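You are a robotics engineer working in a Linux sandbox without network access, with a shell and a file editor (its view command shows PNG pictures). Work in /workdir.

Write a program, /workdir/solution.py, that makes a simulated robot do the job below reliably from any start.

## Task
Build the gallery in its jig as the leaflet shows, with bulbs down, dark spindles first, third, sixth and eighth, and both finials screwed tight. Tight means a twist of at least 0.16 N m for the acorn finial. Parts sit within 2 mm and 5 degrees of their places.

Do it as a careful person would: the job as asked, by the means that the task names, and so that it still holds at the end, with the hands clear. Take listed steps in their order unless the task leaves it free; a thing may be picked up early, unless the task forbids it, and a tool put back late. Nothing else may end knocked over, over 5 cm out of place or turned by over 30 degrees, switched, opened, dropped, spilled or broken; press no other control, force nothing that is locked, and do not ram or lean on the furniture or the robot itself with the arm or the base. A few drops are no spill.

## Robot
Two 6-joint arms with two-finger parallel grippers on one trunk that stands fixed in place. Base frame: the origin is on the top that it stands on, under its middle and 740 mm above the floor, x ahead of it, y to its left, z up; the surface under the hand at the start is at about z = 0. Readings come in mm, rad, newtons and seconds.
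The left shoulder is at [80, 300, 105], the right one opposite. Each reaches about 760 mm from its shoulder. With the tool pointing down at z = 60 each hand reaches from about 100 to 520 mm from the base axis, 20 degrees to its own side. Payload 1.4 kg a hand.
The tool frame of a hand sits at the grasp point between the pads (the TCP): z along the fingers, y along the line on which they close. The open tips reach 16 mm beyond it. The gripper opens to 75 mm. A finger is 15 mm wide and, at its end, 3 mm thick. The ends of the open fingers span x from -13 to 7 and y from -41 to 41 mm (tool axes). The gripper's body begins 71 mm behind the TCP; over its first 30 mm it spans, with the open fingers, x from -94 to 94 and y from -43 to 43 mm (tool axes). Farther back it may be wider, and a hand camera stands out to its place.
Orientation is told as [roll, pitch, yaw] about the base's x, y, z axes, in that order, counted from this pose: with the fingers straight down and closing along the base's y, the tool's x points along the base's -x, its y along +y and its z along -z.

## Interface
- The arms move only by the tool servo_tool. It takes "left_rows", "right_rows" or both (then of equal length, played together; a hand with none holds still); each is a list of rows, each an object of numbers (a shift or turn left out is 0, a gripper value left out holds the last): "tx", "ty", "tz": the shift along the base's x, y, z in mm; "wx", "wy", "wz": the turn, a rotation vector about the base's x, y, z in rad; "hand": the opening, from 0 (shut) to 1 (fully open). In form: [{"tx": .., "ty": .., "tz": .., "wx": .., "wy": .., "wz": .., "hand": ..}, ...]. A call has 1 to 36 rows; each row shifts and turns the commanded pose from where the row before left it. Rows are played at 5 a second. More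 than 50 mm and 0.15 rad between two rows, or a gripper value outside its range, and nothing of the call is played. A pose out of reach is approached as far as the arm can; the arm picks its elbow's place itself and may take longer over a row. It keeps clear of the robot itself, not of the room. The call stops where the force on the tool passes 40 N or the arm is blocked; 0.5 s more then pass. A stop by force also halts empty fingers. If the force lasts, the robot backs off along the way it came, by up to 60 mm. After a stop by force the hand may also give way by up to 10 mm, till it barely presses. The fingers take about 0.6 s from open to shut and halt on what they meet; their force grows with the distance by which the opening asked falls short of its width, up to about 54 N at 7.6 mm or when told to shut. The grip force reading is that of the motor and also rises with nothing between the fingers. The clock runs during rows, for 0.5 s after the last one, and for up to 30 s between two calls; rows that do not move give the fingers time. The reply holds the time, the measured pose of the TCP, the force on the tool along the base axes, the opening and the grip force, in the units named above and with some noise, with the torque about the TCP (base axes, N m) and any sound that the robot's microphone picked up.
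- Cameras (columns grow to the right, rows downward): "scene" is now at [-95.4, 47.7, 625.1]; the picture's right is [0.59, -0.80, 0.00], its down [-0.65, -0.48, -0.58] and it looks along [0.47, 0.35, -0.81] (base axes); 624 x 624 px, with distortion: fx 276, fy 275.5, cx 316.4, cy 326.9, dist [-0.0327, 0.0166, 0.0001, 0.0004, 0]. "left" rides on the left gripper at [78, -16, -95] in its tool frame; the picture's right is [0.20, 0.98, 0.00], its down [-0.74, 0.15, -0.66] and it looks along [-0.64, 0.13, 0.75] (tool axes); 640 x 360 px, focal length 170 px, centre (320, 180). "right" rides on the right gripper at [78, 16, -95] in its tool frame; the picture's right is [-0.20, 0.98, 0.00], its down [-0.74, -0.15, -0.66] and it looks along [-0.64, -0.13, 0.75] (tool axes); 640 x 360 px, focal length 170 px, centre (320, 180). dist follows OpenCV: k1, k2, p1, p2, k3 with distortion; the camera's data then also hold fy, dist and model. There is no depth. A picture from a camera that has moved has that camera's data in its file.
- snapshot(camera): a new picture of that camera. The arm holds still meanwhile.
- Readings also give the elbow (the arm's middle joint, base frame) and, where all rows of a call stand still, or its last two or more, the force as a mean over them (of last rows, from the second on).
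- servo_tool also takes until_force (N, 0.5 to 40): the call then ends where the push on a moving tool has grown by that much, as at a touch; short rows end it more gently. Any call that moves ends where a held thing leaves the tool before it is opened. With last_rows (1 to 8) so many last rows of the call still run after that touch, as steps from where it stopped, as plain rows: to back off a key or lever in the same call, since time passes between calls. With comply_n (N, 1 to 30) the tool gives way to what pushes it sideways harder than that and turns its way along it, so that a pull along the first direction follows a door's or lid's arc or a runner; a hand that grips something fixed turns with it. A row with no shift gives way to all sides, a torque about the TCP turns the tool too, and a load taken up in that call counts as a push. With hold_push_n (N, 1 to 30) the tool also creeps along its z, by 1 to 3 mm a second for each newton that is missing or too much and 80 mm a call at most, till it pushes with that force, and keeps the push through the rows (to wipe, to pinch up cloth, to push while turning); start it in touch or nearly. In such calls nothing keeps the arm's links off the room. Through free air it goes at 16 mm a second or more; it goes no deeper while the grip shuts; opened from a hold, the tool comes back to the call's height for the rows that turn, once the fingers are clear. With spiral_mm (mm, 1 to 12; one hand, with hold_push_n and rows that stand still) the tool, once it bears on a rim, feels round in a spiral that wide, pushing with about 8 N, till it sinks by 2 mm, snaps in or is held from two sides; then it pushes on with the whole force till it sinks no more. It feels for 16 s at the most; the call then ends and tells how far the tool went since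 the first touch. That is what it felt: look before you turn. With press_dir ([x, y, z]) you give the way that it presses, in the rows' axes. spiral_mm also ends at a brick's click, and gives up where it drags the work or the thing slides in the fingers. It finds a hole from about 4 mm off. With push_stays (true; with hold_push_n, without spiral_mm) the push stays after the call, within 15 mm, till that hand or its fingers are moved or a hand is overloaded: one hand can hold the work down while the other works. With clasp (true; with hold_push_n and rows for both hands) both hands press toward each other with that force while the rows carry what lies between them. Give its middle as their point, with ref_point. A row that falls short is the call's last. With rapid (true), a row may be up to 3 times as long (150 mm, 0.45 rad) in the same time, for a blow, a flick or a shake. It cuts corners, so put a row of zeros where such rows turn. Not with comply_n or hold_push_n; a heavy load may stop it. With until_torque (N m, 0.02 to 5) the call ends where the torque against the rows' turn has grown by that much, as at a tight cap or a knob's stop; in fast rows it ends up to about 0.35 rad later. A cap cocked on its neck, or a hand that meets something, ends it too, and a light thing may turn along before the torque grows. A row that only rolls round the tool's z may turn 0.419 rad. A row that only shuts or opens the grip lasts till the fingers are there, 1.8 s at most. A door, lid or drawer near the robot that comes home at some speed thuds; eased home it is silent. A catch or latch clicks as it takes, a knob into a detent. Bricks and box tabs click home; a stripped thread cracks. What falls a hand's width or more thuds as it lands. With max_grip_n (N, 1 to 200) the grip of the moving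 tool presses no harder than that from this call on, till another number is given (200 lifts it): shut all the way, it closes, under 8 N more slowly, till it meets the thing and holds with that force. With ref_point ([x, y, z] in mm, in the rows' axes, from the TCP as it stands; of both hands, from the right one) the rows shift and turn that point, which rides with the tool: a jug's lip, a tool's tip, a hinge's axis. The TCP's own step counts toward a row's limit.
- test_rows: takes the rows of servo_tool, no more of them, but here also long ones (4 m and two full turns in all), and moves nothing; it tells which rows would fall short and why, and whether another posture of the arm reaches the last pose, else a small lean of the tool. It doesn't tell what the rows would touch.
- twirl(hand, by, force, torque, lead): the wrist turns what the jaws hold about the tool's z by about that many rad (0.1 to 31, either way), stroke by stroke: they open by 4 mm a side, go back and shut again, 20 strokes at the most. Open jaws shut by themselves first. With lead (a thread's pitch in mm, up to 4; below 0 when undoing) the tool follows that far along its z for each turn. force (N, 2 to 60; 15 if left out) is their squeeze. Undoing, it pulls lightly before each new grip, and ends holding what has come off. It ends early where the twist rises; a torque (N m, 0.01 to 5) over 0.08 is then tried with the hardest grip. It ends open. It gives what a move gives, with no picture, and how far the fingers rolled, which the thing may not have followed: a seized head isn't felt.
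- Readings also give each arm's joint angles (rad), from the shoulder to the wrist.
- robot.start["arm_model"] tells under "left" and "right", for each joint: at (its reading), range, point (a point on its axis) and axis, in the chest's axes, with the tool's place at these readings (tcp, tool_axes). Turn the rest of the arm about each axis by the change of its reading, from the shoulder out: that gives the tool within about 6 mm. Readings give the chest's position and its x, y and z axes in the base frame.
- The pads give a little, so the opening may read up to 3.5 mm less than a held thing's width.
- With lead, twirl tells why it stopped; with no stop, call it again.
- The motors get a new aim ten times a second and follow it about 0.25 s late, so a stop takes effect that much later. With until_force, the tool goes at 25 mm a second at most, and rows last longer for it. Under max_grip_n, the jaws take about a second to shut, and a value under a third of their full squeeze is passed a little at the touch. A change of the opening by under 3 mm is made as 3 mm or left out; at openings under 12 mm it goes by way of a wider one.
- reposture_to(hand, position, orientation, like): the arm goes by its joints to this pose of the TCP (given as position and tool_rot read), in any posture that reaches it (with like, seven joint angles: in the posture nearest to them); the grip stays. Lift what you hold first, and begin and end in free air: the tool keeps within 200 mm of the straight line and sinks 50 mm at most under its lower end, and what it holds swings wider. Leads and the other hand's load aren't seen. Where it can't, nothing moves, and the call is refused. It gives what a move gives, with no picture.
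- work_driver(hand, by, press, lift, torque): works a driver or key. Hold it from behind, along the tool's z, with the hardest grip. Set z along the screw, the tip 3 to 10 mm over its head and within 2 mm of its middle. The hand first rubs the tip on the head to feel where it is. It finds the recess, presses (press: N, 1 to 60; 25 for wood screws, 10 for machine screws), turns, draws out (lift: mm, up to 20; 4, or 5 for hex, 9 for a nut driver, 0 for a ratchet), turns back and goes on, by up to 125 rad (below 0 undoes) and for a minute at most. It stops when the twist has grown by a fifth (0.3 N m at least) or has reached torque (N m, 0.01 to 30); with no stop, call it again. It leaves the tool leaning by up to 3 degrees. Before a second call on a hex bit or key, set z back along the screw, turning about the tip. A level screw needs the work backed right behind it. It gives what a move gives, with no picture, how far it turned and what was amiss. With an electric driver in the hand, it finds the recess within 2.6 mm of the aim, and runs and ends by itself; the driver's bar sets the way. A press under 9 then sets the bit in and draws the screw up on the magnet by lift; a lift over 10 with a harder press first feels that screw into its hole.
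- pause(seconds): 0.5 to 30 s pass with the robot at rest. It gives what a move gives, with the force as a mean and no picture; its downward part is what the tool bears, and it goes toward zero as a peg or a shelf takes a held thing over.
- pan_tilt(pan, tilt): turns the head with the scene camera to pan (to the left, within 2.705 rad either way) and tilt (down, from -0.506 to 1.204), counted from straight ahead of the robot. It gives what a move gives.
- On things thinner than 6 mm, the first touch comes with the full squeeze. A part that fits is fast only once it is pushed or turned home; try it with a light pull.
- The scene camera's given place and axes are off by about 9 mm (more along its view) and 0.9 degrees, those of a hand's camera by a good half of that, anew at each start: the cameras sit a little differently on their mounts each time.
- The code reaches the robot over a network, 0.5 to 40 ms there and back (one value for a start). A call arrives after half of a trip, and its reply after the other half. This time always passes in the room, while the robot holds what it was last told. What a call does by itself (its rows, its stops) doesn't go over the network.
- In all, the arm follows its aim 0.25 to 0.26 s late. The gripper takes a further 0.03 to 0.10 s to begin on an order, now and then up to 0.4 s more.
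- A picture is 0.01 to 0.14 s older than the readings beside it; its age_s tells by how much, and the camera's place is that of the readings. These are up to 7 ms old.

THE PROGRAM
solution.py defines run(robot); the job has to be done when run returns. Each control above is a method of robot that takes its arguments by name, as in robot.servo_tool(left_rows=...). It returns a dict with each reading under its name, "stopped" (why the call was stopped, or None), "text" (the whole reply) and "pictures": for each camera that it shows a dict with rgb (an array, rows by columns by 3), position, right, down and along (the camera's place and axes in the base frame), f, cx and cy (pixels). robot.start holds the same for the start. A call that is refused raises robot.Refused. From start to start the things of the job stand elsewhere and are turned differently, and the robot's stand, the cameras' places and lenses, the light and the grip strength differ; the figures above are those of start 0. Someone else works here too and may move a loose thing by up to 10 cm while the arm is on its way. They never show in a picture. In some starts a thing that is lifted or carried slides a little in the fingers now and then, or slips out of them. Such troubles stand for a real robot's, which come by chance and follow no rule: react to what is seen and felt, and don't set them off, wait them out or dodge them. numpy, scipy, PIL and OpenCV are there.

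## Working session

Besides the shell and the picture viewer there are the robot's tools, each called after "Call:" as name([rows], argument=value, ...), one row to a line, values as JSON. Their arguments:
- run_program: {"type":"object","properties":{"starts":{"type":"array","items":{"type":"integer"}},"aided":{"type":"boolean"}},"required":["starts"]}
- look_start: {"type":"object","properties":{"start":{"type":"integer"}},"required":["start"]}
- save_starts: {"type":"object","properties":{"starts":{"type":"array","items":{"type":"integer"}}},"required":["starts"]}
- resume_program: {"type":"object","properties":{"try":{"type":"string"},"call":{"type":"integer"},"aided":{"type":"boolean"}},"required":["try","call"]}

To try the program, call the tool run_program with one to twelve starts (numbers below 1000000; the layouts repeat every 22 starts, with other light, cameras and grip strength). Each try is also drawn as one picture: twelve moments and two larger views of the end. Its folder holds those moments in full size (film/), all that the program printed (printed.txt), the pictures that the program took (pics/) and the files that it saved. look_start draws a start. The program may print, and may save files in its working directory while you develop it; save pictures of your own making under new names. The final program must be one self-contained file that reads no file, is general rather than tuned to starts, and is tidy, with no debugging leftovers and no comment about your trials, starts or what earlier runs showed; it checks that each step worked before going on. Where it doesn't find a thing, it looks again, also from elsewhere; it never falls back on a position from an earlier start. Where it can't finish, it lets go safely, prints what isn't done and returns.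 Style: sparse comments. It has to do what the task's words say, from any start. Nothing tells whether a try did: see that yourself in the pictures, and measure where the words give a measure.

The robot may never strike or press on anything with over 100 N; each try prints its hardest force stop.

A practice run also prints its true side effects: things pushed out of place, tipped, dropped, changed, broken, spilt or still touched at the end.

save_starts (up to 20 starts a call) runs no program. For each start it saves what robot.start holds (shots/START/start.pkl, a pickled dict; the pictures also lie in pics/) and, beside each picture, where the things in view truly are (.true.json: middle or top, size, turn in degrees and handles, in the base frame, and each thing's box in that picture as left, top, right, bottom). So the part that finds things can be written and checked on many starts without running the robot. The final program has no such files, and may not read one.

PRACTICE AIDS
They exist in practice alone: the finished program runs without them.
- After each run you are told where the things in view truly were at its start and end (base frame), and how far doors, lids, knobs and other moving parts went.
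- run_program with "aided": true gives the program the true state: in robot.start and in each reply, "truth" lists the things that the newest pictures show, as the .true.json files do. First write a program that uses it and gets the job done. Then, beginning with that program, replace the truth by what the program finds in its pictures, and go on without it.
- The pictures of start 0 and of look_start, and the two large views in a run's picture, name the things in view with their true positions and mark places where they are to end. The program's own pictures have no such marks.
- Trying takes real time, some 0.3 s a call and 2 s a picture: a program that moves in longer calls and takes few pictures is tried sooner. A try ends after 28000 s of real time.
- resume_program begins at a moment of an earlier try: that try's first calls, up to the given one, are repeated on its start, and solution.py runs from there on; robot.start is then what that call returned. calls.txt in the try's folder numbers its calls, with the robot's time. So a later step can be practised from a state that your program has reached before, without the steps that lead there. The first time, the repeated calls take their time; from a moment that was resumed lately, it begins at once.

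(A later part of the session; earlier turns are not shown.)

```bash
cd /workdir && cat src/f_planner.py src/g_search.py
```

```text
# ---------------------------------------------------------------- planning

# Solids are a centre, half sizes, and whether they are round. These are the robot's mast and pedestals, with a margin.
FRAME = np.array([(0, 0, 350, 22, 22, 350, 1), (0, 0, 20, 55, 55, 20, 1), (60, 300, 70, 52, 52, 70, 1),
                  (60, -300, 70, 52, 52, 70, 1), (60, 300, 0, 45, 155, 45, 0), (60, -300, 0, 45, 155, 45, 0)], float)
BEYOND_TABLE = (500, -700, 0, 700, 300, 220, 0)


class Room:
    """The solids that a hand has to keep clear of."""

    def __init__(self, things, arms=()):
        rows = [(np.eye(4), solid) for solid in (*FRAME, BEYOND_TABLE)]
        rows += [(t.T, solid) for t in things for solid in t.shape.solids]
        rows += [(pose(centre), (0, 0, 0, r, r, r, 1)) for arm in arms for centre, r in zip(*arm.balls())]
        self.centre = np.array([carry(T, solid[:3]) for T, solid in rows])
        self.axes = np.array([T[:3, :3] for T, _ in rows])
        self.half = np.array([solid[3:6] for _, solid in rows], float)
        self.round = np.array([solid[6] > 0 for _, solid in rows])

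    def distances(self, points, among=slice(None)):
        v = np.abs((points - self.centre[among, None]) @ self.axes[among])
        drums = self.round[among]
        v[drums, :, 0], v[drums, :, 1] = np.hypot(v[drums, :, 0], v[drums, :, 1]), -1e3
        v -= self.half[among, None]
        return norm(np.maximum(v, 0)) + np.minimum(v.max(2), 0)

    def clearance(self, points, radii=0.0, most=30):
        middle = (points.min(0) + points.max(0)) / 2
        near = self.distances(middle[None])[:, 0] < (norm(points - middle) + radii).max() + most
        least = min((points[:, 2] - radii).min(), most)
        return min(least, (self.distances(points, near) - radii).min()) if near.any() else least

    def hand_clearance(self, T, side, width, most=30):
        return min(self.clearance(carry(T, balls[:, :3]), balls[:, 3], most) for balls in hand_balls(side, round(width)))


def arm_room(room, q, side):
    """How far an arm keeps from the room and from its own hand, beyond what a route needs."""
    T, points, axes = chain(q, side)
    return min(room.clearance(*arm_balls(points, axes, side), 50) - 15, elbow_room(T, points, side))


def raised(q, side, by, backward=0):
    """A posture with the hand higher up: leaning outward and drawn inward as far as wrist and elbow need."""
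    T = chain(q, side)[0]
    T = shifted(T, unit(Z - backward * T[:3, 2]) * by)
    for _ in range(70):
        up, out = joints(T, side), outward(T, side)
        if up[2] < min(q[2], 0.6):
            T = shifted(T, out * -3)
        elif overhang(up) < 45:
            T = shifted(T, out * 3)
        elif up[3] > HIGH[3] - 0.04:
            T = about(T[:3, 3], np.cross(out, Z) * 0.02) @ T
        else:
            return np.clip(up, LOW + 0.02, HIGH - 0.02)
    return q


def route(arm, room, goal, widths, load):
    """Legs of postures (up, across, down) with room to spare for hand, forearm and load, or None."""
    start, side, stand = joints(arm.sent, arm.side), arm.side, arm.stand()

    def measure(q):
        T, points, axes = chain(q + arm.offsets(gravity(*chain(q, side))), side)
        T = stand @ T
        spare = [room.hand_clearance(T, side, width, 50) for width in widths]
        spare += [room.clearance(*arm_balls(points, axes, side), 50), elbow_room(T, points, side) + 12]
        return min(spare + [room.clearance(carry(T, points), 0, 50) for points in load])

    def passes(a, b, wanted):
        probe = [chain(q, side)[0] for q in np.linspace(a, b, 5)]
        sweep = 4 * max(norm(g[:3]) + 90 * norm(g[3:]) for g in map(gap, probe, probe[1:])) + 1e-6
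        share = 0.0
        while share < 1:
            spare = measure(a + (b - a) * share) - wanted
            if spare < 0:
                return False
            share += (spare + 4) / sweep
        return True

    def ladder(q):
        rungs = [(q, measure(q))]
        for lift in (25, 30, 35, 40, 50, 60):
            ups = (raised(q, side, lift, backward) for backward in (0, 1, 9))
            q = next((up for up in ups if passes(q, up, min(rungs[0][1] - 2.5, 5))), None)
            if q is None:
                break
            rungs.append((q, measure(q)))
        return rungs

    ups, downs = ladder(start), ladder(goal)
    pairs = sorted(product(range(len(ups)), range(len(downs))), key=lambda ij: sum(ij) + max(ij))
    for wanted, (i, j) in product((22, 12), pairs):
        (a, spare_a), (b, spare_b) = ups[i], downs[j]
        near, far = sorted((a, b), key=lambda q: norm((chain(q, side)[0][:3, 3] - base_of(side))[:2]))
        drawn_in = np.r_[0.8 * far[0] + 0.2 * near[0], near[1:]]
        for way in ([a, b], [a, drawn_in, b]):
            if min(spare_a, spare_b) > wanted + 2 and all(passes(p, q, wanted) for p, q in zip(way, way[1:])):
                return [[q for q, _ in ups[1:i + 1]], *([q] for q in way[1:]), [q for q, _ in downs[:j]][::-1]]
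    return None


class Grip:
    """A way to hold a thing: the tool's pose in its frame, tilted in the fingers' plane, and the width there."""

    def __init__(self, height, width, tilt, pad, floor=-99.0, along=0.0, cost=0.0):
        R = turn(Y * -tilt) @ DOWN
        T = pose((along, 0, height) - R @ (Z * pad), R)
        self.T = shifted(T, Z * max(0, floor - carry(T, FINGER_TIP)[:, 2].min()))
        self.width, self.tilt, self.cost = width, tilt, cost + 1.5 * min(abs(tilt - 0.1), 1.2) ** 1.5

    def feels(self, opening):
        """Whether shut fingers read as they do with this grip."""
        return abs(opening + 1.2 - self.width) < 3


STEEP, SLANTED = np.radians(np.arange(-30, 51, 10)), np.radians(np.arange(-160, 161, 10))
GRIPS = {
    'foot rail': [Grip(9, 36, t, 10, 4, x, abs(x) / 15) for t in STEEP for x in (0, -50, 50)],
    'top rail': [Grip(8, 30, t, 10, 3, x, abs(x) / 15) for t in STEEP for x in (0, -50, 50, -90, 90)],
    'spindle': [Grip(62, 14, t, 10) for t in STEEP] + [Grip(62, 14, t, 13, cost=2) for t in SLANTED]
    + [Grip(28, 16.5, t, 13, cost=4) for t in SLANTED if 0.8 < abs(t) < 2.3],
    'post': [Grip(53, 24, t, pad, cost=(pad - 9) / 2) for t in SLANTED[5:-5] for pad in (9, 12)],
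    'finial': [Grip(8, 28, t, 10, 2.5) for t in STEEP] + [Grip(8, 28, t, pad, cost=pad / 2 - 4) for t in SLANTED for pad in (10, 13)],
}
WIDE, AJAR = 13, 7

# The moves of a thing onto itself. A post may also be turned upside down.
TURNS = {kind: np.array([flat(0, 0, 0, a) for a in np.arange(0, 6.28, np.pi if 'rail' in kind else np.pi / 12)]) for kind in GRIPS}
SYMMETRIES = {**TURNS, 'post': np.vstack([TURNS['post'], pose(Z * POST[-1][1], DOWN) @ TURNS['post']])}


def approach(H):
    """The steepest way up that keeps a thing between the fingers."""
    return unit(Z - H[:3, 1] * H[2, 1])


def stance_for(arm, room, poses, width, rises, sight=None):
    """The best of these tool poses, each to be kept along a way up. Returns cost and number, or None."""
    back, side, ranked = inv(arm.stand()), arm.side, []
    offsets = arm.offsets(np.array([0, 8, 5, 1, 0, 0]))
    reach = norm(poses[:, :3, 3] - poses[:, :3, :3] @ TOOL - base_of(side) - SHOULDER * Z)
    for k in np.nonzero((poses[:, 2, 2] < -0.2) & (np.abs(poses[:, 2, 1]) < 0.6) & (reach < 620))[0]:
        H = poses[k]
        q = joints(back @ H, side) - offsets
        if leeway(q) > 0.04:
            up = joints(back @ shifted(H, approach(H) * rises[-1]), side) - offsets
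            excess = max(0, up[3] - HIGH[3] + 0.15)
            up[3] -= excess
            spare = min(leeway(q), leeway(up))
            if spare > 0.04 and excess < 0.3 and q[2] > 0.6 and up[2] > 0.51:
                strain = 0.2 * abs(q[5]) + 0.5 * abs(q[4] - np.pi / 2) + 0.2 / (q[2] - 0.45)
                ranked.append((strain + 0.08 / spare + 5 * excess, k))
    best = None
    for cost, k in sorted(ranked):
        if best is not None and cost + 0.5 > best[0]:
            break
        H = poses[k]
        clear = min(room.hand_clearance(shifted(H, approach(H) * rise), side, width) for rise in rises)
        clear = min(clear, arm_room(room, joints(back @ H, side), side))
        cost += 4 / max(clear, 0.8) + 4 * max(0.8 - clear, 0)
        if sight is not None:
            line = np.linspace(sight, carry(H, arm.mount[:3, 3]), 12)[2:]
            cost += 0.15 * max(0, 12 - room.clearance(line))
        if clear > -2.5 and (best is None or cost < best[0]):
            best = cost, k
    return best


# ---------------------------------------------------------------- finding things in pictures

TABLE, REACH = np.array([(-60, -330), (740, 920)]), 670
LEVELS = {'board': BOARD_TOP, 'stand': BOARD_TOP, 'jig': JIG_TOP}
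SMALL = ('spindle', 'post', 'finial')


def lying(tilt, radius, middle):
    return pose(Z * radius) @ spin(Y * tilt) @ pose(Z * -middle)


# How things rest: a small one on whatever is under it, a large one above the table.
RESTS = {'spindle': [lying(0, 39, 39), lying(1.59, 7.7, 39)],
         'post': [lying(0, 30, 30), lying(1.57, 11.7, 30)],
         'finial': [lying(0, 14, 14), lying(1.57, 13.7, 14), lying(1.91, 12.9, 14)],
         'foot rail': [pose(), pose(Z * BOARD_TOP)], 'top rail': [pose(), pose(Z * BOARD_TOP)]}


def on_table(points):
    near = norm(np.c_[points[:, 0], np.abs(points[:, 1])] - base_of(1)[:2]) < REACH
    return near & (np.abs(points[:, :2] - TABLE.mean(0)) < np.ptp(TABLE, axis=0) / 2).all(1)


def around(spot, radius):
    return lambda points: norm(points[:, :2] - spot[:2]) < radius


def level(things, points):
    """The height of the table, or of the board or jig on it, under these points."""
    z = np.zeros(len(points))
    for thing in things:
        if thing.kind in LEVELS:
            inside = np.abs(carry(inv(thing.T), points * [1, 1, 0]))[:, :2] < thing.shape.boxes[0][1, :2]
            z[inside.all(1)] = LEVELS[thing.kind]
    return z


def corners(T, solid, grow):
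    drum = [(np.cos(a), np.sin(a), z) for a in np.arange(8) * np.pi / 4 for z in (-1, 1)]
    return carry(T, solid[:3] + (solid[3:6] + grow) * np.array(drum if solid[6] else list(product((-1, 1), repeat=3))))


def mask_known(view, things):
    """Hides the robot and the known things from a search, but not what stands on them."""
    known = np.zeros_like(view.mask)
    for thing in sorted(things, key=lambda t: t.kind not in LEVELS):
        for k, solid in enumerate(thing.shape.solids):
            view.paint(known, corners(thing.T, solid, 2.5), 1)
            if k == 0 and thing.kind in LEVELS:
                view.paint(known, corners(thing.T, solid, -3)[1::2] + 3 * Z, 0)
    for solid in FRAME:
        view.paint(known, corners(pose(), solid, 6), 1)
    view.mask, view.maps = view.mask | known, {}


def tone(views, point):
    """Brightness, redness and yellowness at a point, as most views show them."""
    tones = [view.sample(view.tones, view.project(point)[0][None, None])[0, 0]
             for view in views if view.shows(*view.project(point))]
    return np.median([(t[0], t[1] / t[0], t[2] / t[0]) for t in tones] or [(0, 0, 0)], axis=0)


def roundness(shape, poses, views):
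    """How much better the form of a turned part explains the light and shade at each pose than beyond its ends."""
    shares = []
    for slide in np.array([0, -1.5, 1.5]) * shape.radius:
        slid, spread, total = poses @ pose(Z * slide), 0, 0
        for view in views:
            sums = view.moments(shape, slid)
            means, weight = sums[:, 0, 1:], sums[:, 0, 0]
            spread = spread + sums[:, 1:, 1:] - means[:, None] * means[..., None] / (weight[:, None, None] + 1e-6)
            total = total + weight
        light = np.linalg.solve(spread[:, :3, :3] + 0.1 * EYE, spread[:, :3, 3:])[..., 0]
        shares.append(dot(light, spread[:, :3, 3]) / (spread[:, 3, 3] + 0.02 * total + 0.1))
    return shares[0] - np.maximum(*shares[1:])


def blob_seeds(views, things, rests, wanted, rng):
    """Rows (x, y, yaw, rest, rise, pitch) around the spots where edges of all directions gather."""
    x, y = np.meshgrid(*(np.arange(lo, hi, 5) for lo, hi in TABLE.T))
    points = np.c_[x.ravel(), y.ravel(), np.zeros(x.size)]
    points[:, 2] = level(things, points) + 18
    got, seen = 0, 0
    for view in views:
        pixels, depth = view.project(points)
        shown = view.shows(pixels, depth)
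        got, seen = got + shown * np.sort(view.edge_map(5)[:, view.index(pixels)], 0)[:5].mean(0), seen + shown
    lively = (got / (seen + 0.5) * wanted(points)).astype(np.float32)
    peaks = np.nonzero((lively > 0) & (lively == cv2.dilate(lively.reshape(x.shape), np.ones((7, 7))).ravel()))[0]
    if not len(peaks):
        return np.zeros((0, 6))
    count = min(50000, 8000 * len(peaks))
    spots = points[rng.choice(peaks[np.argsort(-lively[peaks])[:30]], count), :2] + rng.normal(size=(count, 2)) * 14
    propped = (rng.random((count, 1)) < 0.3) * rng.normal((4, 0), (4, 0.3), (count, 2))
    return np.c_[spots, rng.uniform(-np.pi, np.pi, count), rng.integers(len(rests), size=count), propped]


def line_seeds(views, shape, rests, wanted, rng):
    """Such rows that each lay a level edge of the shape on an edge in a picture."""
    marks, rows = shape.marks[(np.abs(shape.marks[:, 5]) < 0.01) & (shape.marks[:, 12] == Shape.CREASE)], []
    for view in views:
        strength, angle = view.lines()
        row, column = np.nonzero(strength > 0.5)
        k = rng.choice(np.arange(len(row)), 150000 // len(views) * (len(row) > 0))
        mark, rest = rng.choice(marks, len(k)), rng.integers(len(rests), size=len(k))
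        pixels, normal, z = np.c_[column[k], row[k]], angle[row[k], column[k]], mark[:, 2] + rests[rest, 2, 3]
        a, b = view.onto(pixels, z), view.onto(pixels + np.c_[-np.sin(normal), np.cos(normal)], z)
        yaw = heading((b - a).T) - heading(mark[:, 3:5].T) + np.pi * rng.integers(2, size=len(k))
        origin = a[:, :2] @ [1, 1j] - mark[:, :2] @ [1, 1j] * np.exp(1j * yaw)
        rows.append(np.c_[origin.real, origin.imag, yaw, rest, np.zeros((len(k), 2))])
    rows = np.vstack(rows)
    return rng.permutation(rows[on_table(rows) & wanted(rows)])[:40000]


def search(kind, views, things, wanted, rng):
    """Where a shape's edges fit the views, the best first: merit, pose and its doubt. wanted tells where to seek."""
    shape, rests, small = SHAPES[kind], np.array(RESTS.get(kind, [pose()])), kind in SMALL

    def posed(rows):
        x, y, yaw, rest, rise, pitch = rows.T
        c, s, cp, sp = np.cos(yaw), np.sin(yaw), np.cos(pitch), np.sin(pitch)
        rest = rests[rest.astype(int)]
        R = np.moveaxis([[c * cp, -s, c * sp], [s * cp, c, s * sp], [-sp, 0 * c, cp]], 2, 0)
        T, middle = rest.copy(), rest[:, :3] @ np.r_[shape.middle, 1] * small
        T[:, :3, 3] -= middle
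        T[:, :3] = R @ T[:, :3]
        T[:, :3, 3] += middle + np.c_[x, y, rise + level(things, rows[:, :3]) * small]
        return T

    def merit(rows, blur, edges, shaded=small):
        poses, every = posed(rows), max(1, shape.count // edges)
        got, seen = sum(view.merit(shape, poses, blur, every) for view in views)
        value = got / (seen + 0.2) + (0.45 * roundness(shape, poses, views) if shaded else 0)
        return value * np.where(rows[:, 5] == 0, 1, 0.88) * wanted(rows)

    rows = blob_seeds(views, things, rests, wanted, rng) if small else line_seeds(views, shape, rests, wanted, rng)
    if not len(rows):
        return []
    rows = rows[np.argsort(-merit(rows, 2 if small else 3, 70, False))[:8000]]
    rows = rows[np.argsort(-merit(rows, 2, 70))] if small else rows
    for keep, blur, mm in ((500, 2, 5), (250, 2, 4), (120, 2, 3), (70, 1, 2), (40, 1, 1.5), (30, 1, 1), (30, 1, 0.6)):
        rows = rows[:10 * keep]
        cells = np.c_[rows[:, :2] // 14, rows[:, 3], rows[:, 5] == 0, np.round(posed(rows)[:, :2, 2 * small] / 0.7)]
        rows = rows[np.sort(np.unique(cells, axis=0, return_index=True)[1])][:keep]
        steps = rng.normal(size=(len(rows), 24, 6)) * [1, 1, 1 / shape.radius, 0, 0.6, 0.03] * rng.choice((0.4, 1, 3), (24, 1))
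        steps[rows[:, 5] == 0, :, 4:] = 0
        if not small:
            steps[:, 16:] = 10 * steps[:, 16:, :1] * np.c_[np.cos(rows[:, 2]), np.sin(rows[:, 2]), 0 * rows[:, :4]][:, None]
        steps[:, 0] = 0
        tries = rows[:, None] + mm * steps
        merits = merit(tries.reshape(-1, 6), blur, 70 if keep > 70 else 200).reshape(len(rows), -1)
        order = np.argsort(-merits.max(1))
        rows = tries[order, merits.argmax(1)[order]]
    room, inner, found = Room(things), shape.middle + (shape.cloud[::3] - shape.middle) * 0.8, []
    for value, row, T in zip(merits.max(1)[order], rows, posed(rows)):
        _, red, yellow = tone(views, carry(T, shape.middle))
        if value > 0.1 and (kind != 'finial' or yellow > 0.12 and red > 0.3) and room.clearance(carry(T, inner)) > -1:
            found.append((value, T, resting(shape, T, 3, row[5] != 0) if small else doubt(4, 0.2, 0.001, 0.02)))
    return found


def resting(shape, T, mm, propped=False):
    """The doubt in the pose of a turned part that rests within some mm of T."""
    R, flat_out = T[:3, :3], lean(T) > 0.8
    angles = (0.15, 0.15) if propped else (0.12, 0.08 if shape is SHAPES['finial'] else 0.02) if flat_out else (0.01, 0.01)
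    M = lever(-R @ shape.middle) @ np.block([[EYE, 0 * EYE], [0 * EYE, R]])
    return M @ np.diag(np.array([mm, mm, 2.5 if propped else 0.4, *angles, 1e-4]) ** 2) @ M.T
```

```bash
cd /workdir && cat src/h_scout.py src/j_builder.py src/z_run.py
```

```text
# ---------------------------------------------------------------- looking about

# Bearing from straight ahead to the arm's own side, radius, height, tilt, roll, sway and opening.
SURVEY = {'left': [(0, 280, 210, 0.35, 0, 0, 75), (-0.9, 300, 210, 0.35, -0.7, 0, 30), (-0.7, 300, 210, 0.35, 1.2, -0.3, 75),
                   (-0.1, 320, 210, 0.4, -1.3, 0.3, 50), (0.2, 230, 290, 0.8, -0.3, 0, 75), (0.6, 300, 210, 0.35, -1.2, 0, 50),
                   (0.7, 380, 200, 0.42, 0.4, 0, 30), (0.9, 200, 200, 0.3, 0, 0, 75), (1.3, 380, 200, 0.42, 0.2, 0, 75),
                   (1.7, 330, 210, 0.35, -1.1, 0.3, 50)],
          'right': [(0, 280, 210, 0.35, 0, 0, 75), (-0.9, 300, 210, 0.35, -0.7, 0, 30), (-0.7, 300, 210, 0.35, 1.2, -0.3, 75),
                    (-0.4, 230, 290, 0.8, -0.3, 0, 75), (-0.1, 320, 210, 0.4, -1.3, 0.3, 50)]}
PARK = {'left': (1.0, 220, 220, 0.45, 0, 0), 'right': (0, 240, 450, 1.3, 0, 0)}
GONE, OLD_VIEWS = 0.45, 13


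def stance(side, bearing, radius, z, tilt, roll, sway):
    R = turn(Z * bearing * side)
    return pose(base_of(side) + R @ X * radius + Z * z, R @ turn(Y * -tilt) @ turn(X * sway * side) @ turn(Z * roll * side) @ DOWN)


def outlooks(arm, room, spot, aside, distance):
    """Free poses of a hand that points at a spot, the best first."""
    for more, share, tilt in product((0, 50, 100), (1, 0.6, 0.3, 0), np.arange(0.25, 1.05, 0.1)):
        R = turn(Z * (heading(spot - base_of(arm.side)) + aside * share)) @ turn(Y * -tilt) @ DOWN
        H = pose(spot - R[:, 2] * (more + max(distance, (110 - spot[2]) / np.cos(tilt))), R)
        if leeway(arm.aim(H)) > 0.06 and room.hand_clearance(H, arm.side, FULL_OPEN) > 20:
            yield H


def rating(sights):
    """The mean match over some sights."""
    match, share = np.array([*sights, (0, 0.05)]).T
    return match @ share / share.sum()


class Scout:
    """Moves the arms through free air and keeps track of where things are."""

    def __init__(self, robot):
        self.robot, self.world = robot, World()
        self.arms = [Arm(robot, self.world, name) for name in ('left', 'right')]
        self.active = self.arms[0]

    def new(self, kind):
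        return self.world.enlist(Thing(kind))

    def known(self, *but):
        return [t for t in self.world.things if t.arm is None and t not in but]

    def room(self, arm, *but, more=()):
        return Room([*self.known(*but), *more], [other for other in self.arms if other not in (arm, self.active)])

    def park(self, arm):
        self.travel(arm, stance(arm.side, *PARK[arm.name]))

    def use(self, arm):
        """Parks the other arm. An arm's first pictures tell how it truly stands."""
        if arm is not self.active:
            self.park(self.active)
            self.active = arm
        if not arm.ready:
            sights = [sight for view in self.sweep(arm) for sight in self.world.review(view, self.known() + [None]).values()]
            arm.ready = rating(sights) > SEEN

    def try_travel(self, arm, T, width=None):
        """Returns whether there was a free way to T."""
        goal, width = arm.aim(T), width if arm.held is None else None
        load = [] if arm.held is None else [carry(arm.held.T, arm.held.shape.cloud[::2])]
        legs = leeway(goal) > 0 and route(arm, self.room(arm), goal, {round(width or arm.width), round(arm.width)}, load)
        for k, leg in enumerate(legs or []):
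            if leg and not arm.follow(leg, 1 if 0 < k < len(legs) - 1 else 0.7, width=width if k == 1 else None):
                raise Trouble('the arm was stopped on its way')
        if legs:
            arm.relax()
        return bool(legs)

    def travel(self, arm, T, width=None):
        if not self.try_travel(arm, T, width):
            raise Trouble('there is no free way for the arm')

    def study(self, view):
        seen = self.world.absorb(view, self.world.things)
        for thing in self.world.things:
            thing.match, thing.share = seen.get(thing, (0, 0))
        return view

    def look(self, arm):
        return self.study(arm.snapshot())

    def shown(self, base):
        """Whether the last picture shows a thing, and what sits on it, where they are believed to be."""
        return rating((t.match, t.share) for t in self.known() if t.base is base) > GONE

    def glance(self, arm, base):
        """The same for a new picture, without learning from it: the same view over again tells nothing new."""
        memory = self.world.remember()
        self.look(arm)
        there = self.shown(base)
        self.world.recall(memory)
        return there

    def sweep(self, arm):
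        """Pictures of the whole table from high above it."""
        return [arm.snapshot() for *way, width in SURVEY[arm.name] if self.try_travel(arm, stance(arm.side, *way), width)]

    def peek(self, arm, spot, asides, distance=110):
        """Pictures of a spot from close by, each from as far to that side as the arm can go."""
        views = []
        for aside in asides:
            with suppress(Trouble):
                if any(self.try_travel(arm, H, FULL_OPEN) for H in outlooks(arm, self.room(arm), spot, aside, distance)):
                    views.append(self.look(arm))
        return views

    def pick_out(self, thing, views, wanted):
        """Gives a thing the pose that fits the views best. Returns its match and share in each view."""
        world, thing.T = self.world, None
        for view in views:
            world.review(view, [])
            mask_known(view, self.known())
        before, tried, best = world.remember(), [], (0, world.remember(), {})
        for merit, T, cov in search(thing.kind, views, self.known(), wanted, world.rng):
            middle = carry(T, thing.shape.middle)
            if len(tried) < 4 and all(norm(middle - other) > 10 or abs(T[:3, 2] @ axis) < 0.9 for other, axis in tried):
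                tried.append((middle, T[:3, 2]))
                world.put(thing, T, cov)
                sights = {view: sight for view in views for sight in world.review(view, [thing]).values()}
                score = rating(sights.values()) + 2 * merit
                if score > best[0] and abs(thing.middle[2] - middle[2]) < 6:
                    best = score, world.remember(), sights
                world.recall(before)
        world.recall(best[1])
        return best[2]

    def find(self, arm, thing, views, wanted=on_table):
        """Seeks a thing in the views, and makes sure of it from close by. The newest pictures join the views."""
        refused, small = [], thing.kind in SMALL

        def left_over(points):
            return np.all([on_table(points), wanted(points), *(~near(points) for near in refused)], axis=0)

        for _ in range(4 if views else 0):
            sights = self.pick_out(thing, views, left_over)
            if thing.T is None or not small and rating(sights.values()) > 0.7:
                break
            spot, thing.T = thing.middle, None
            close = self.peek(arm, spot, (-0.8, 0, 0.8), 110 if small else 190)
            views[OLD_VIEWS:] = close
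            sights = self.pick_out(thing, views, around(spot, 35 if small else 70))
            close = [view for view in close if view in sights]
            bonus = max(roundness(thing.shape, thing.T[None], close)[0], 0) - 0.12 if small and close else 0
            if rating(sorted(sights[view] for view in close)[-2:]) + bonus > SEEN:
                break
            thing.T = None
            refused.append(around(spot, 25))
        return thing.T is not None

    def find_from_above(self, things):
        """Finds large things with the head's camera."""
        view = View(self.robot.snapshot(camera='scene')['pictures']['scene'])
        for thing in things:
            for _, T, _ in search(thing.kind, [view], self.known(), on_table, self.world.rng)[:1]:
                self.world.put(thing, T, doubt(18, 0.2, 0.001, 0.025))

    def locate(self, thing):
        """Finds a thing anew: near where it was last seen, else farther about, else all over the table and with either arm."""
        arm, spot = self.active, thing.last_seen
        if spot is not None:
            spot = np.r_[spot[:2], 20]
            views = self.peek(arm, spot, (-1, -0.3, 0.3, 1), 190)
            if self.find(arm, thing, views, around(spot, 170)):
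                return
            ring = spot + 190 * spokes(8)
            views = views[:4] + [view for point in ring[on_table(ring)] for view in self.peek(arm, point, [0], 150)]
            if self.find(arm, thing, views, around(spot, 330)):
                return
        for arm in (arm, *(other for other in self.arms if other is not arm and arm.held is None), arm):
            self.use(arm)
            if self.find(arm, thing, self.sweep(arm)):
                return
        raise Trouble(f'the {thing.kind} is not to be found')

    def trace(self, base):
        """Finds a jig or a stand anew, with all that sits on it."""
        world, old = self.world, base.T
        riders = [(t, inv(old) @ t.T) for t in self.known(base) if t.base is base]
        base.lose()
        for rider, _ in riders:
            rider.T = None
        try:
            self.locate(base)
        finally:
            if base.T is None:
                base.T = old
            if base.T[:3, 0] @ old[:3, 0] < 0:
                base.T = base.T @ flat(0, 0, 0, np.pi)
            for rider, local in riders:
                world.put(rider, base.T @ local, doubt(0.7, 0.3, 0.01, 0.005), on=rider.on)


# ---------------------------------------------------------------- the job

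DARK_PLACES = (0, 2, 5, 7)
THREAD, PITCH, TIGHT = 6.4, 1.0, 0.28
NOTCH, SKIM = 0.15, 2.5


class Step:
    """A seat and the parts that may go there. part is the one that sits there."""

    def __init__(self, name, parts, seat):
        self.name, self.parts, self.seat, self.part = name, parts, seat, None


class Builder(Hands):
    """Builds the gallery in the leaflet's order."""

    def __init__(self, robot):
        super().__init__(robot)
        self.jig, self.foot, self.top = (self.new(kind) for kind in ('jig', 'foot rail', 'top rail'))
        self.posts, self.finials = ([self.new(kind) for _ in RODS] for kind in ('post', 'finial'))
        self.dark, self.pale, foot, rim = [], [], self.foot, FOOT_HIGH + POST_HIGH
        self.stages = [
            [Step('foot rail', [foot], Seat(self.jig, flat(0, 0, JIG_TOP), 9, RODS))],
            [Step(f'spindle {k + 1}', self.dark if k in DARK_PLACES else self.pale, Seat(foot, flat(x, 0, FOOT_HIGH - TENON), TENON))
             for k, x in enumerate(HOLES)],
            [Step(f'end post {k + 1}', self.posts, Seat(foot, flat(x, 0, FOOT_HIGH), ROD_HIGH - FOOT_HIGH)) for k, x in enumerate(RODS)],
            [Step('top rail', [self.top], Seat(foot, flat(0, 0, rim), ROD_HIGH - rim, RODS))],
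            [Step(f'finial {k + 1}', self.finials, Seat(self.top, flat(x, 0, TOP_HIGH), ROD_HIGH - rim - TOP_HIGH))
             for k, x in enumerate(RODS)]]
        self.steps = sum(self.stages, [])

    def survey(self):
        world, (left, right) = self.world, self.arms
        for arm in self.arms:
            arm.follow([raised(arm.q, arm.side, 40)])
        right.follow([joints(stance(right.side, *PARK['right']), right.side)])
        views, left.ready, stand = self.sweep(left), True, self.new('stand')
        self.find_from_above([self.jig, stand])
        sights = [world.review(view, self.known() + [None]) for view in views]
        for thing in (self.jig, stand):
            if rating(seen[thing] for seen in sights if thing in seen) < SEEN and not self.find(left, thing, views):
                self.locate(thing)
        spindles = [self.new('spindle') for _ in RACK_HOLES]
        for spindle, seat in zip(spindles, rack(stand)):
            world.put(spindle, seat.T, doubt(0.7, 0.3, 0.02, 1e-4), on=stand)
            spindle.sunk = seat.entry
        for view in views:
            world.review(view, spindles)
        sorted_out = self.sort_by_shade(spindles, views)
        self.find(left, self.new('leaflet'), views)
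        if not self.find(left, self.foot, views):
            self.locate(self.foot)
        board = self.new('board')
        for thing in (self.top, board, *self.finials, *self.posts):
            thing.last_seen = (self.foot if board.T is None else board).middle
            if not self.find(self.active, thing, views, around(thing.last_seen, 300)) and thing is not board:
                self.locate(thing)
        if not sorted_out and not self.sort_by_shade(spindles, self.peek(self.active, stand.middle, (-0.8, 0, 0.8), 170)):
            raise Trouble('dark and pale spindles cannot be told apart')

    def sort_by_shade(self, spindles, views):
        """Returns whether the views tell the dark spindles from the pale ones."""
        light = np.array([tone(views, carry(spindle.T, Z * 55))[0] for spindle in spindles])
        order, count = np.argsort(light), len(DARK_PLACES)
        self.dark[:], self.pale[:] = [spindles[k] for k in order[:count]], [spindles[k] for k in order[count:]]
        return light.min() > 0 and light[order[count]] > 1.2 * light[order[count - 1]]

    def stroke_for(self, finial, seat):
        """Arm, grip, and the first and last azimuth of the longest clockwise stroke that can be made on a finial."""
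        best = (0,)
        for arm, grip in product(self.arms, GRIPS['finial'][:len(STEEP)]):
            room, first, before = self.room(arm, finial), None, None
            for angle in np.arange(3 * np.pi, -np.pi, -NOTCH):
                H = seat.T @ flat(0, 0, SKIM, angle) @ grip.T
                q, up = arm.aim(H), arm.aim(shifted(H, Z * 10))
                if (min(leeway(q), leeway(up)) < 0.07 or q[2] < 0.7 or room.hand_clearance(H, arm.side, grip.width + WIDE) < 1
                        or arm_room(room, q, arm.side) < 1):
                    first = None
                    continue
                first, before = angle if first is None or np.abs(q - before).max() > 0.5 else first, q
                merit = (first - angle - 0.3) / (1 + grip.cost + (arm is not self.active))
                if merit > best[0]:
                    best = merit, arm, grip, first, angle
        if len(best) == 1:
            raise Trouble('the finial is out of reach for screwing')
        return best[1:]

    def screw(self, finial, seat):
        """Turns a finial down stroke by stroke, until the twist has grown by TIGHT over that of the free thread."""
        arm, grip, first, last = self.stroke_for(finial, seat)
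        self.use(arm)

        def at(angle, lift=0.0, back=0.0):
            H = seat.T @ flat(0, 0, SKIM + lift, angle) @ grip.T @ pose(Z * -back / np.cos(grip.tilt))
            return arm.eased(H, H[:3, 3])

        def swing_to(start, end, lift):
            angles = np.linspace(start, end, int(abs(end - start) / 0.142) + 2)[1:]
            if not arm.play([chain(arm.aim(at(angle, lift)), arm.side)[0] for angle in angles]):
                raise Trouble('the arm was stopped while screwing')
            return end

        rise, ajar = rise_over(finial, at(first)), grip.width + WIDE - 2
        self.travel(arm, at(first, back=rise), ajar)
        self.confirm(arm, finial)
        arm.go(at(first, 3), step=8)
        self.look(arm)
        angle, height, free, excess, tight = first, np.clip(seat.misfit(finial)[1], 0, THREAD), [], [0.0], False
        try:
            while height > -3 * PITCH and not tight:
                arm.settle(at(first))
                arm.grip(0)
                if not grip.feels(arm.width):
                    raise Trouble('the fingers have missed the finial')
                twists, lift, excess = [], -0.5, [min(excess[-1], TIGHT / 2)]
                while angle > last + 0.03 and not tight:
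                    step = min(1.4 if height > 2 else np.interp(excess[-1], (0.06, 0.08, 0.25), (0.28, 0.12, 0.07)), angle - last)
                    angle, drop = swing_to(angle, angle - step, lift), step / 2 / np.pi * PITCH
                    finial.T = shifted(finial.T, -Z * np.clip(seat.misfit(finial)[1], 0, drop))
                    height, lift = height - drop, np.clip(lift + 0.08 * (arm.force[2] - 2), -1.5, 2)
                    twist = arm.torque[2] + np.cross(arm.tool[:3, 3] - seat.T[:3, 3], arm.force)[2] / 1000
                    usual = [m for a, m in free if abs(a - angle) < 0.3] or [m for _, m in free] or [0.1]
                    twists.append((angle, twist))
                    excess.append(twist - np.median(usual))
                    tight = np.mean(excess[-2:]) > TIGHT
                free += twists if height > 1 or excess[-1] < 0.07 else []
                if not tight:
                    arm.grip(ajar)
                    angle = swing_to(angle, first, 3)
                    if not self.glance(arm, self.jig):
                        raise Trouble('the gallery has shifted')
        finally:
            arm.grip(ajar)
            arm.go(at(angle, back=rise), step=10)
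            self.world.loosen(self.jig, doubt(1, 0, 0, 0.005))
            self.world.loosen(finial, doubt(0.2, 1 if tight else 4, 0.005, 0))
        self.look(arm)
        return tight and (height < 1.5 or self.verify(arm, finial) and seat.holds(finial))

    def fasten(self, finial, seat):
        perch = Seat(seat.on, seat.local @ pose(Z * THREAD), seat.entry - THREAD)
        for _ in range(5):
            self.world.loosen(seat.on, doubt(0.7, 0.2, 0.002, 0.004))
            if finial.on is not seat.on:
                self.install(finial, perch)
            try:
                if self.screw(finial, seat):
                    return
            except Trouble as trouble:
                print(f'Trying again: {trouble}.')
        raise Trouble('a finial does not get tight')

    def complete(self, stage):
        """Takes the steps of a stage that are still open, from the jig's far end to its near end."""
        along = self.jig.T[:3, 0] * np.sign(self.jig.T[:3, 0] @ (self.jig.middle - base_of(1)))
        for step in sorted(stage, key=lambda step: -step.seat.T[:3, 3] @ along):
            if step.part is None:
                spare = [part for part in step.parts if all(part is not other.part for other in stage)]
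                part = min(spare, key=lambda t: np.inf if t.T is None else norm(t.middle - base_of(self.active.side)))
                (self.fasten if part.kind == 'finial' else self.install)(part, step.seat)
                step.part = part

    def inspect(self):
        """Looks the gallery over, and opens again the steps whose part is not in its seat on the foot rail."""
        arm, sighted = self.active, set()
        for x, aside in ((-70, -0.7), (0, 0), (70, 0.7)):
            self.peek(arm, carry(self.foot.T, (x, 0, 50)), [aside], 150)
            sighted |= {thing for thing in self.known() if thing.match > SEEN}
        for step in self.steps[1:]:
            part = step.part
            if part and not (part in sighted and step.seat.holds(part) or self.verify(arm, part) and step.seat.holds(part)):
                step.part = None

    def build(self):
        """What the top rail will close in is inspected before that goes on."""
        for stages in (self.stages[:3], self.stages):
            for stage in stages:
                self.complete(stage)
            self.inspect()

    def withdraw(self):
        """Puts down what is still held, and takes the hand away."""
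        arm = self.active
        for _ in range(2):
            if arm.held is not None:
                with suppress(Trouble):
                    self.set_down(arm)
        with suppress(Trouble):
            if arm.held is not None:
                arm.go(shifted(arm.tool, -Z * arm.tool[2, 3]), step=10, until_force=6)
                arm.held = None
                arm.grip(arm.width + AJAR)
        with suppress(Trouble):
            if not self.try_travel(arm, stance(arm.side, *PARK[arm.name])):
                arm.follow([raised(joints(arm.sent, arm.side), arm.side, 60)])


def run(robot):
    builder = Builder(robot)
    try:
        builder.survey()
        builder.build()
    except Trouble as trouble:
        print(f'Giving up: {trouble}.')
    finally:
        builder.withdraw()
    undone = [step.name for step in builder.steps if step.part is None]
    print(f'Not done: {", ".join(undone)}.' if undone else 'The gallery is built.')
```

```bash
cd /workdir && cat src/i_hands.py
```

```text
# ---------------------------------------------------------------- taking and fitting

HOVER, FLEX = 14, 0.8


class Seat:
    """A place on a thing or on the table. What is put there first meets it by entry higher up, at the touch points."""

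    def __init__(self, on, local, entry=0.0, touch=(0,)):
        self.on, self.local, self.entry, self.touch = on, local, entry, np.outer(touch, X)

    @property
    def T(self):
        return self.local if self.on is None else self.on.T @ self.local

    def over(self, arm, S, height, aside=0.0):
        """The tool's pose that has the held thing, turned by S, so high over this seat."""
        T = shifted(self.T @ S, Z * height + aside)
        return arm.eased(T @ inv(arm.held.T), T[:3, 3])

    def misfit(self, thing):
        """How far a thing is beside and above this seat, and by how much it leans."""
        here = inv(self.T) @ thing.place
        points = carry(here, self.touch * np.sign(here[0, 0])) - self.touch
        return norm(points[:, :2]).max(), points[:, 2].max(), lean(here)

    def holds(self, thing):
        known = thing.T is not None and (self.on is None or self.on.T is not None)
        return known and thing.arm is None and (np.abs(self.misfit(thing)) < (3.5, 2.5, 0.08)).all()


def rise_over(thing, H):
    """How far the fingers have to rise from the grasp H to clear the thing."""
    near = carry(thing.place, thing.shape.cloud)
    near = near[norm((near - H[:3, 3])[:, :2]) < 50]
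    return (near[:, 2].max() - carry(H, FINGER_TIP)[:, 2].min() + 8) / approach(H)[2]


def to_take(arm, room, thing, grip):
    """The cost of taking a thing with this grip, and the symmetry that goes with it. None where it can't be done."""
    poses = thing.T @ SYMMETRIES[thing.kind] @ grip.T
    rise = max(rise_over(thing, poses[poses[:, 2, 2].argmin()]), thing.sunk + HOVER)
    found = stance_for(arm, room, poses, grip.width + WIDE, (0, min(rise / 2, 15), rise))
    return found and (found[0], SYMMETRIES[thing.kind][found[1]])


def to_fit(arm, room, kind, seat, grasp, width):
    """The same for putting a thing into a seat."""
    top = seat.entry + HOVER
    found = stance_for(arm, room, seat.T @ TURNS[kind] @ grasp, width + AJAR, (0, 15, top / 2, top), seat.T[:3, 3] + Z * seat.entry)
    return found and (found[0], TURNS[kind][found[1]])


def cheapest(options, count=1):
    return dict(sorted(options.items(), key=lambda item: item[1][0])[:count])


class Hands(Scout):
    """Takes things and puts them into their seats."""

    def takes(self, thing, ways, stand_in=None):
        """Those of the ways (arm, grip) in which a thing can be taken, with the cost added."""
        rooms = {arm: self.room(arm, thing, more=[stand_in or thing]) for arm in self.arms}
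        found = {(arm, grip): to_take(arm, rooms[arm], stand_in or thing, grip) for arm, grip in ways}
        return {way: (ways[way][0] + take[0], take[1]) for way, take in found.items() if take}

    def fits(self, thing, seat, ways):
        rooms = {arm: self.room(arm, thing) for arm in self.arms}
        found = {(arm, grip): to_fit(arm, rooms[arm], thing.kind, seat, grip.T, grip.width) for arm, grip in ways}
        return {way: (ways[way][0] + fit[0], ways[way][1]) for way, fit in found.items() if fit}

    def stops(self, thing):
        """Free places where a thing can be put down for a while."""
        known, kind = self.known(thing), thing.kind
        room, spots, ring = self.room(self.active, thing), [], spokes(12)
        for arm, bearing, radius in product(self.arms, np.arange(-1.2, 1.7, 0.15), (260, 310, 360, 410)):
            spot = base_of(arm.side) + turn(Z * bearing * arm.side)[:, 0] * radius
            patch = spot + np.vstack([ring * 25, ring * 50])
            heights = level(known, patch)
            if np.ptp(heights) == 0 and heights[0] < JIG_TOP and on_table(spot + ring * 90).all():
                spot[2] = heights[0]
                free = min(room.clearance(spot + ring * r + Z * r * 0.6, 0, r * 0.55) / r for r in (12, 30, 60, 100, 150))
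                spots.append((abs(radius - 330) / 400 + norm(spot - thing.middle) / 1500 - 4 * free, spot))
        chosen = []
        for _, spot in sorted(spots, key=lambda s: s[0]):
            if len(chosen) < 5 and all(norm(spot - other) > 90 for other in chosen):
                chosen.append(spot)
        rests = [(rest, 12 if lean(rest) > 0.8 else 1) for rest in RESTS[kind][kind == 'spindle':2]] if kind in SMALL else [(pose(), 12)]
        seats = [Seat(None, flat(*spot, 2 * np.pi * k / count) @ rest) for spot in chosen for rest, count in rests for k in range(count)]
        if kind == 'spindle':
            seats += [seat for stand in known if stand.kind == 'stand' for seat in rack(stand)]
        return [seat for seat in seats if room.clearance(carry(shifted(seat.T, Z * (seat.entry + 6)), thing.shape.cloud)) > 4]

    def plan(self, thing, seat, tried):
        """Arm, grip, symmetry and where to go: to the seat, or else to a stop where the thing can be taken anew."""
        def price(arm, grip):
            shunned = sum(2 * np.exp(-3 * abs(grip.tilt - g.tilt)) for a, g in tried[1:] if a is arm)
            return grip.cost + 1.5 * (arm is not self.active) + shunned

        ways = {way: (price(*way), None) for way in product(self.arms, GRIPS[thing.kind])}
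        for limit in (1.5, np.inf):
            takes = self.takes(thing, {way: known for way, known in ways.items() if known[0] < limit})
            options = [(cost, *way, S, seat) for way, (cost, S) in self.fits(thing, seat, takes).items()]
            if any(option[0] < 4 for option in options):
                break
        if takes and not any(option[0] < 10 for option in options):
            takes, onward = cheapest(takes, 10), cheapest(self.fits(thing, seat, ways), 24)
            for stop in self.stops(thing):
                for way, (cost, S) in cheapest(self.fits(thing, stop, takes)).items():
                    stand_in = Thing(thing.kind)
                    stand_in.T = stop.T
                    rest = min([again for again, _ in self.takes(thing, onward, stand_in).values()], default=50)
                    options.append((0.5 * cost + rest + 3, *way, S, stop))
        if not options:
            raise Trouble(f'there is no grasp for the {thing.kind}')
        return min(options, key=lambda option: option[0])[1:]

    def confirm(self, arm, thing):
        """Looks whether a thing is still where it is believed to be."""
        base = thing.base
        if base is thing and thing.kind not in LEVELS:
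            self.world.loosen(thing, doubt(1.5, 0, 0, 0.005))
        self.look(arm)
        if base.kind in LEVELS and not self.shown(base):
            self.trace(base)
            raise Trouble(f'the {base.kind} had been moved')
        if thing.kind in GRIPS and arm.held is None and thing.match < GONE:
            here, width = arm.tool, arm.width
            if not self.verify(arm, thing):
                raise Trouble(f'the {thing.kind} is not where it was')
            self.travel(arm, here, width)

    def verify(self, arm, thing):
        """Looks at a thing from up to three sides. One that is not there counts as lost."""
        sights = []
        for aside in (0, -0.9, 0.9):
            if self.peek(arm, thing.middle, [aside], 110 if thing.kind in SMALL else 190):
                sights.append((thing.match, thing.share))
                if thing.match > 0.7:
                    return True
        if rating(sights) < GONE and sum(share for _, share in sights) > 0.2:
            thing.lose()
        return thing.T is not None

    def take(self, arm, thing, grip, S):
        def over(height):
            H = thing.T @ S @ grip.T
            H = shifted(H, approach(H) * height)
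            return arm.eased(H, H[:3, 3])

        rise = rise_over(thing, over(0))
        headroom = carry(thing.T, thing.shape.cloud)[:, 2].max() + 25 - over(rise)[2, 3]
        if headroom > 30:
            self.travel(arm, arm.true(raised(arm.aim(over(rise)), arm.side, headroom))[0], grip.width + WIDE)
            self.confirm(arm, thing)
        self.travel(arm, over(rise), grip.width + WIDE)
        self.confirm(arm, thing)
        if norm(gap(arm.tool, over(rise))[:3]) > 2.5:
            arm.go(over(rise))
        arm.steer(over(4), step=10)
        self.confirm(arm, thing)
        arm.settle(over(0))
        ideal, before, lift = inv(grip.T), arm.tool, max(thing.sunk + HOVER, 20)
        arm.grip(0)
        if not grip.feels(arm.width):
            arm.grip(grip.width + WIDE)
            arm.go(over(rise))
            self.verify(arm, thing)
            raise Trouble(f'the fingers have missed the {thing.kind}')
        T = nudged(ideal, gap(ideal, inv(before) @ thing.T @ S) * [1, 0, 1, 0, 1, 0])
        self.world.put(thing, T, np.diag(np.array([0.7, 0.4, 0.6, 0.01, 0.012, 0.01]) ** 2), arm=arm)
        arm.held, arm.hold, thing.sunk = thing, grip, 0
        H = shifted(arm.tool, Z * lift)
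        arm.go(arm.eased(H, H[:3, 3]), step=8)

    def slacken(self, thing, slide, pivot):
        """Allows for a held thing having slid downward and pivoted between the pads."""
        M, down = lever(thing.T[:3, 3] - Z * 9), thing.arm.tool[2, :3] * [1, 0, 1]
        cov = np.diag(np.array([0.1 + slide / 6, 0.03, 0.1 + slide / 6, 0.002, 0.003 + pivot, 0.002]) ** 2)
        cov[:3, :3] += np.outer(down, down) * slide ** 2
        self.world.loosen(thing, M @ cov @ M.T)

    def regard(self, arm):
        """Looks at the thing in the hand. Returns whether it has shifted there."""
        world, thing, view = self.world, arm.held, arm.snapshot()
        before, trials = world.remember(), []
        for slide, pivot, handicap in ((0, 0, 0), (4, 0, 0.13), (0, 0.15, 0.16), (8, 0.3, 0.2)):
            if not trials or max(trial[0] for trial in trials) < 0.75:
                world.recall(before)
                self.slacken(thing, slide, pivot)
                self.study(view)
                trials.append((thing.match - handicap, handicap > 0, world.remember()))
        _, shifted_in_hand, memory = max(trials, key=lambda trial: trial[0])
        world.recall(memory)
        return shifted_in_hand

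    def fit(self, arm, seat):
        """Brings the held thing to a seat, feels it in, presses it home and lets go."""
        thing, grip, bias = arm.held, arm.hold, 0.0

        def over(height, aside=0.0):
            return seat.over(arm, S, height + bias, aside)

        def height():
            return carry(thing.place, thing.shape.middle)[2] - carry(seat.T, thing.shape.middle)[2] - bias

        def press(to, aside):
            """Goes down to a height; where it lags, it pushes harder and makes up for the wrist's give."""
            T, push = over(to, aside), arm.allowance
            for _ in range(3):
                arm.go(nudged(T, push), step=2.5)
                if height() < max(to + 1.4, 1) or arm.force[2] > 7:
                    break
                push = push + gap(arm.tool, T) * [1, 1, 0, 1, 1, 1] - [0, 0, 2.5, 0, 0, 0]
            return height() - to

        for _ in range(3):
            found = to_fit(arm, self.room(arm), thing.kind, seat, inv(thing.T), grip.width)
            if not found:
                raise Trouble(f'the {thing.kind} is held badly')
            S = found[1]
            self.travel(arm, over(seat.entry + HOVER))
            if not self.regard(arm):
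                break
        if seat.on is not None and not self.shown(seat.on.base):
            self.confirm(arm, seat.on)
        if 0 < seat.entry < 5:
            # So shallow an entry can only be told from a touch on the rim beside it.
            aside = unit(arm.tool[:3, 1] * [1, 1, 0]) * 6.5
            arm.steer(over(seat.entry + 4.5, aside), step=5)
            bias = np.clip(press(seat.entry - 4, aside) - 4 + FLEX, -2, 4)
            arm.go(over(seat.entry + 8, aside), step=5)
        aside = np.zeros(3)
        for attempt in range(12 if seat.entry else 0):
            aside = spiral(attempt - 1) * 0.55
            arm.steer(over(seat.entry + 4.5, aside), step=5)
            self.regard(arm)
            for above in (3, 2, 1.8, 1.7, 1.6, 1.5):
                arm.steer(over(seat.entry + above, aside))
                beside = carry(thing.place, seat.touch) - carry(seat.T @ S, seat.touch) - aside
                if above < 3 and norm(beside[:, :2]).max() < 0.6:
                    break
            if press(seat.entry - 4, aside) < 1.4:
                break
            self.slacken(thing, max(abs(height() + FLEX - seat.entry) - 1, 0), 0.02 * (thing.kind != 'finial'))
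            arm.go(over(seat.entry + 8, aside), step=5)
        else:
            if seat.entry:
                arm.go(over(seat.entry + HOVER), step=5)
                raise Trouble(f'the {thing.kind} does not go in')
            arm.steer(over(3), step=5)
        snags, home = 0, -3.5 if seat.entry else -1.5
        while snags < 2 + seat.entry / 8:
            goal = max(height() - 6, home)
            short = press(goal, aside)
            if (goal == home or snags) and height() < 1 + min(snags, 3):
                break
            if short > 2.5:
                snags += 1
                press(height() + 2, aside)
                self.slacken(thing, 0, 0.03)
                self.regard(arm)
                aside = spiral(snags - 1) * 0.5
        left = height()
        press(max(left + 1.5, -0.5), aside)
        self.let_go(arm, seat, S, left)

    def let_go(self, arm, seat, S, left):
        thing, H = arm.held, arm.tool
        H, arm.held = shifted(H, approach(H) * rise_over(thing, H)), None
        tilt, yaw = (0.02, 1e-4) if thing.kind in SMALL else (0.004, 0.004)
        cov = doubt(0.5, 1.5 + max(left, 0) / 2, tilt, yaw) if seat.entry else resting(thing.shape, seat.T, 2)
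        self.world.put(thing, seat.T @ S, cov, on=seat.on)
        thing.sunk = seat.entry
        arm.grip(arm.hold.width + AJAR)
        arm.go(arm.eased(H, H[:3, 3]), step=10)
        self.look(arm)
        if not seat.entry:
            thing.lose()
        elif not (thing.match > SEEN and seat.holds(thing)):
            self.verify(arm, thing)

    def set_down(self, arm):
        """Puts the held thing down at the best stop to which there is a way."""
        thing, room = arm.held, self.room(arm)
        fits = {stop: to_fit(arm, room, thing.kind, stop, inv(thing.T), arm.hold.width) for stop in self.stops(thing)}
        for stop, (_, S) in cheapest({stop: (fit[0] + 3 * lean(stop.T), fit[1]) for stop, fit in fits.items() if fit}, 12).items():
            if self.try_travel(arm, stop.over(arm, S, stop.entry + HOVER)):
                return self.fit(arm, stop)
        raise Trouble(f'there is no place to put the {thing.kind} down')

    def install(self, thing, seat):
        """Brings a thing into its seat, in as many goes as it takes."""
        setbacks, tried = [], []
        for _ in range(20):
            if seat.holds(thing):
                return
            try:
                if thing.T is None:
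                    self.locate(thing)
                elif thing.arm is None:
                    arm, grip, S, target = self.plan(thing, seat, tried)
                    tried.append((arm, grip))
                    self.use(arm)
                    self.take(arm, thing, grip, S)
                    self.fit(arm, target)
                elif len(setbacks) % 2:
                    self.fit(thing.arm, seat)
                else:
                    self.set_down(thing.arm)
            except Trouble as trouble:
                setbacks.append(str(trouble))
                if setbacks.count(str(trouble)) > 5:
                    raise
                print(f'Trying again: {trouble}.')
        raise Trouble(f'the {thing.kind} does not get into its place')


def spiral(k):
    return turn(Z * k * 2.4)[:, 0] * np.sqrt(k + 1) * (k > 0)


def rack(stand):
    return [Seat(stand, flat(x, y, RACK_TOP - TENON), TENON) for x, y in RACK_HOLES]
```

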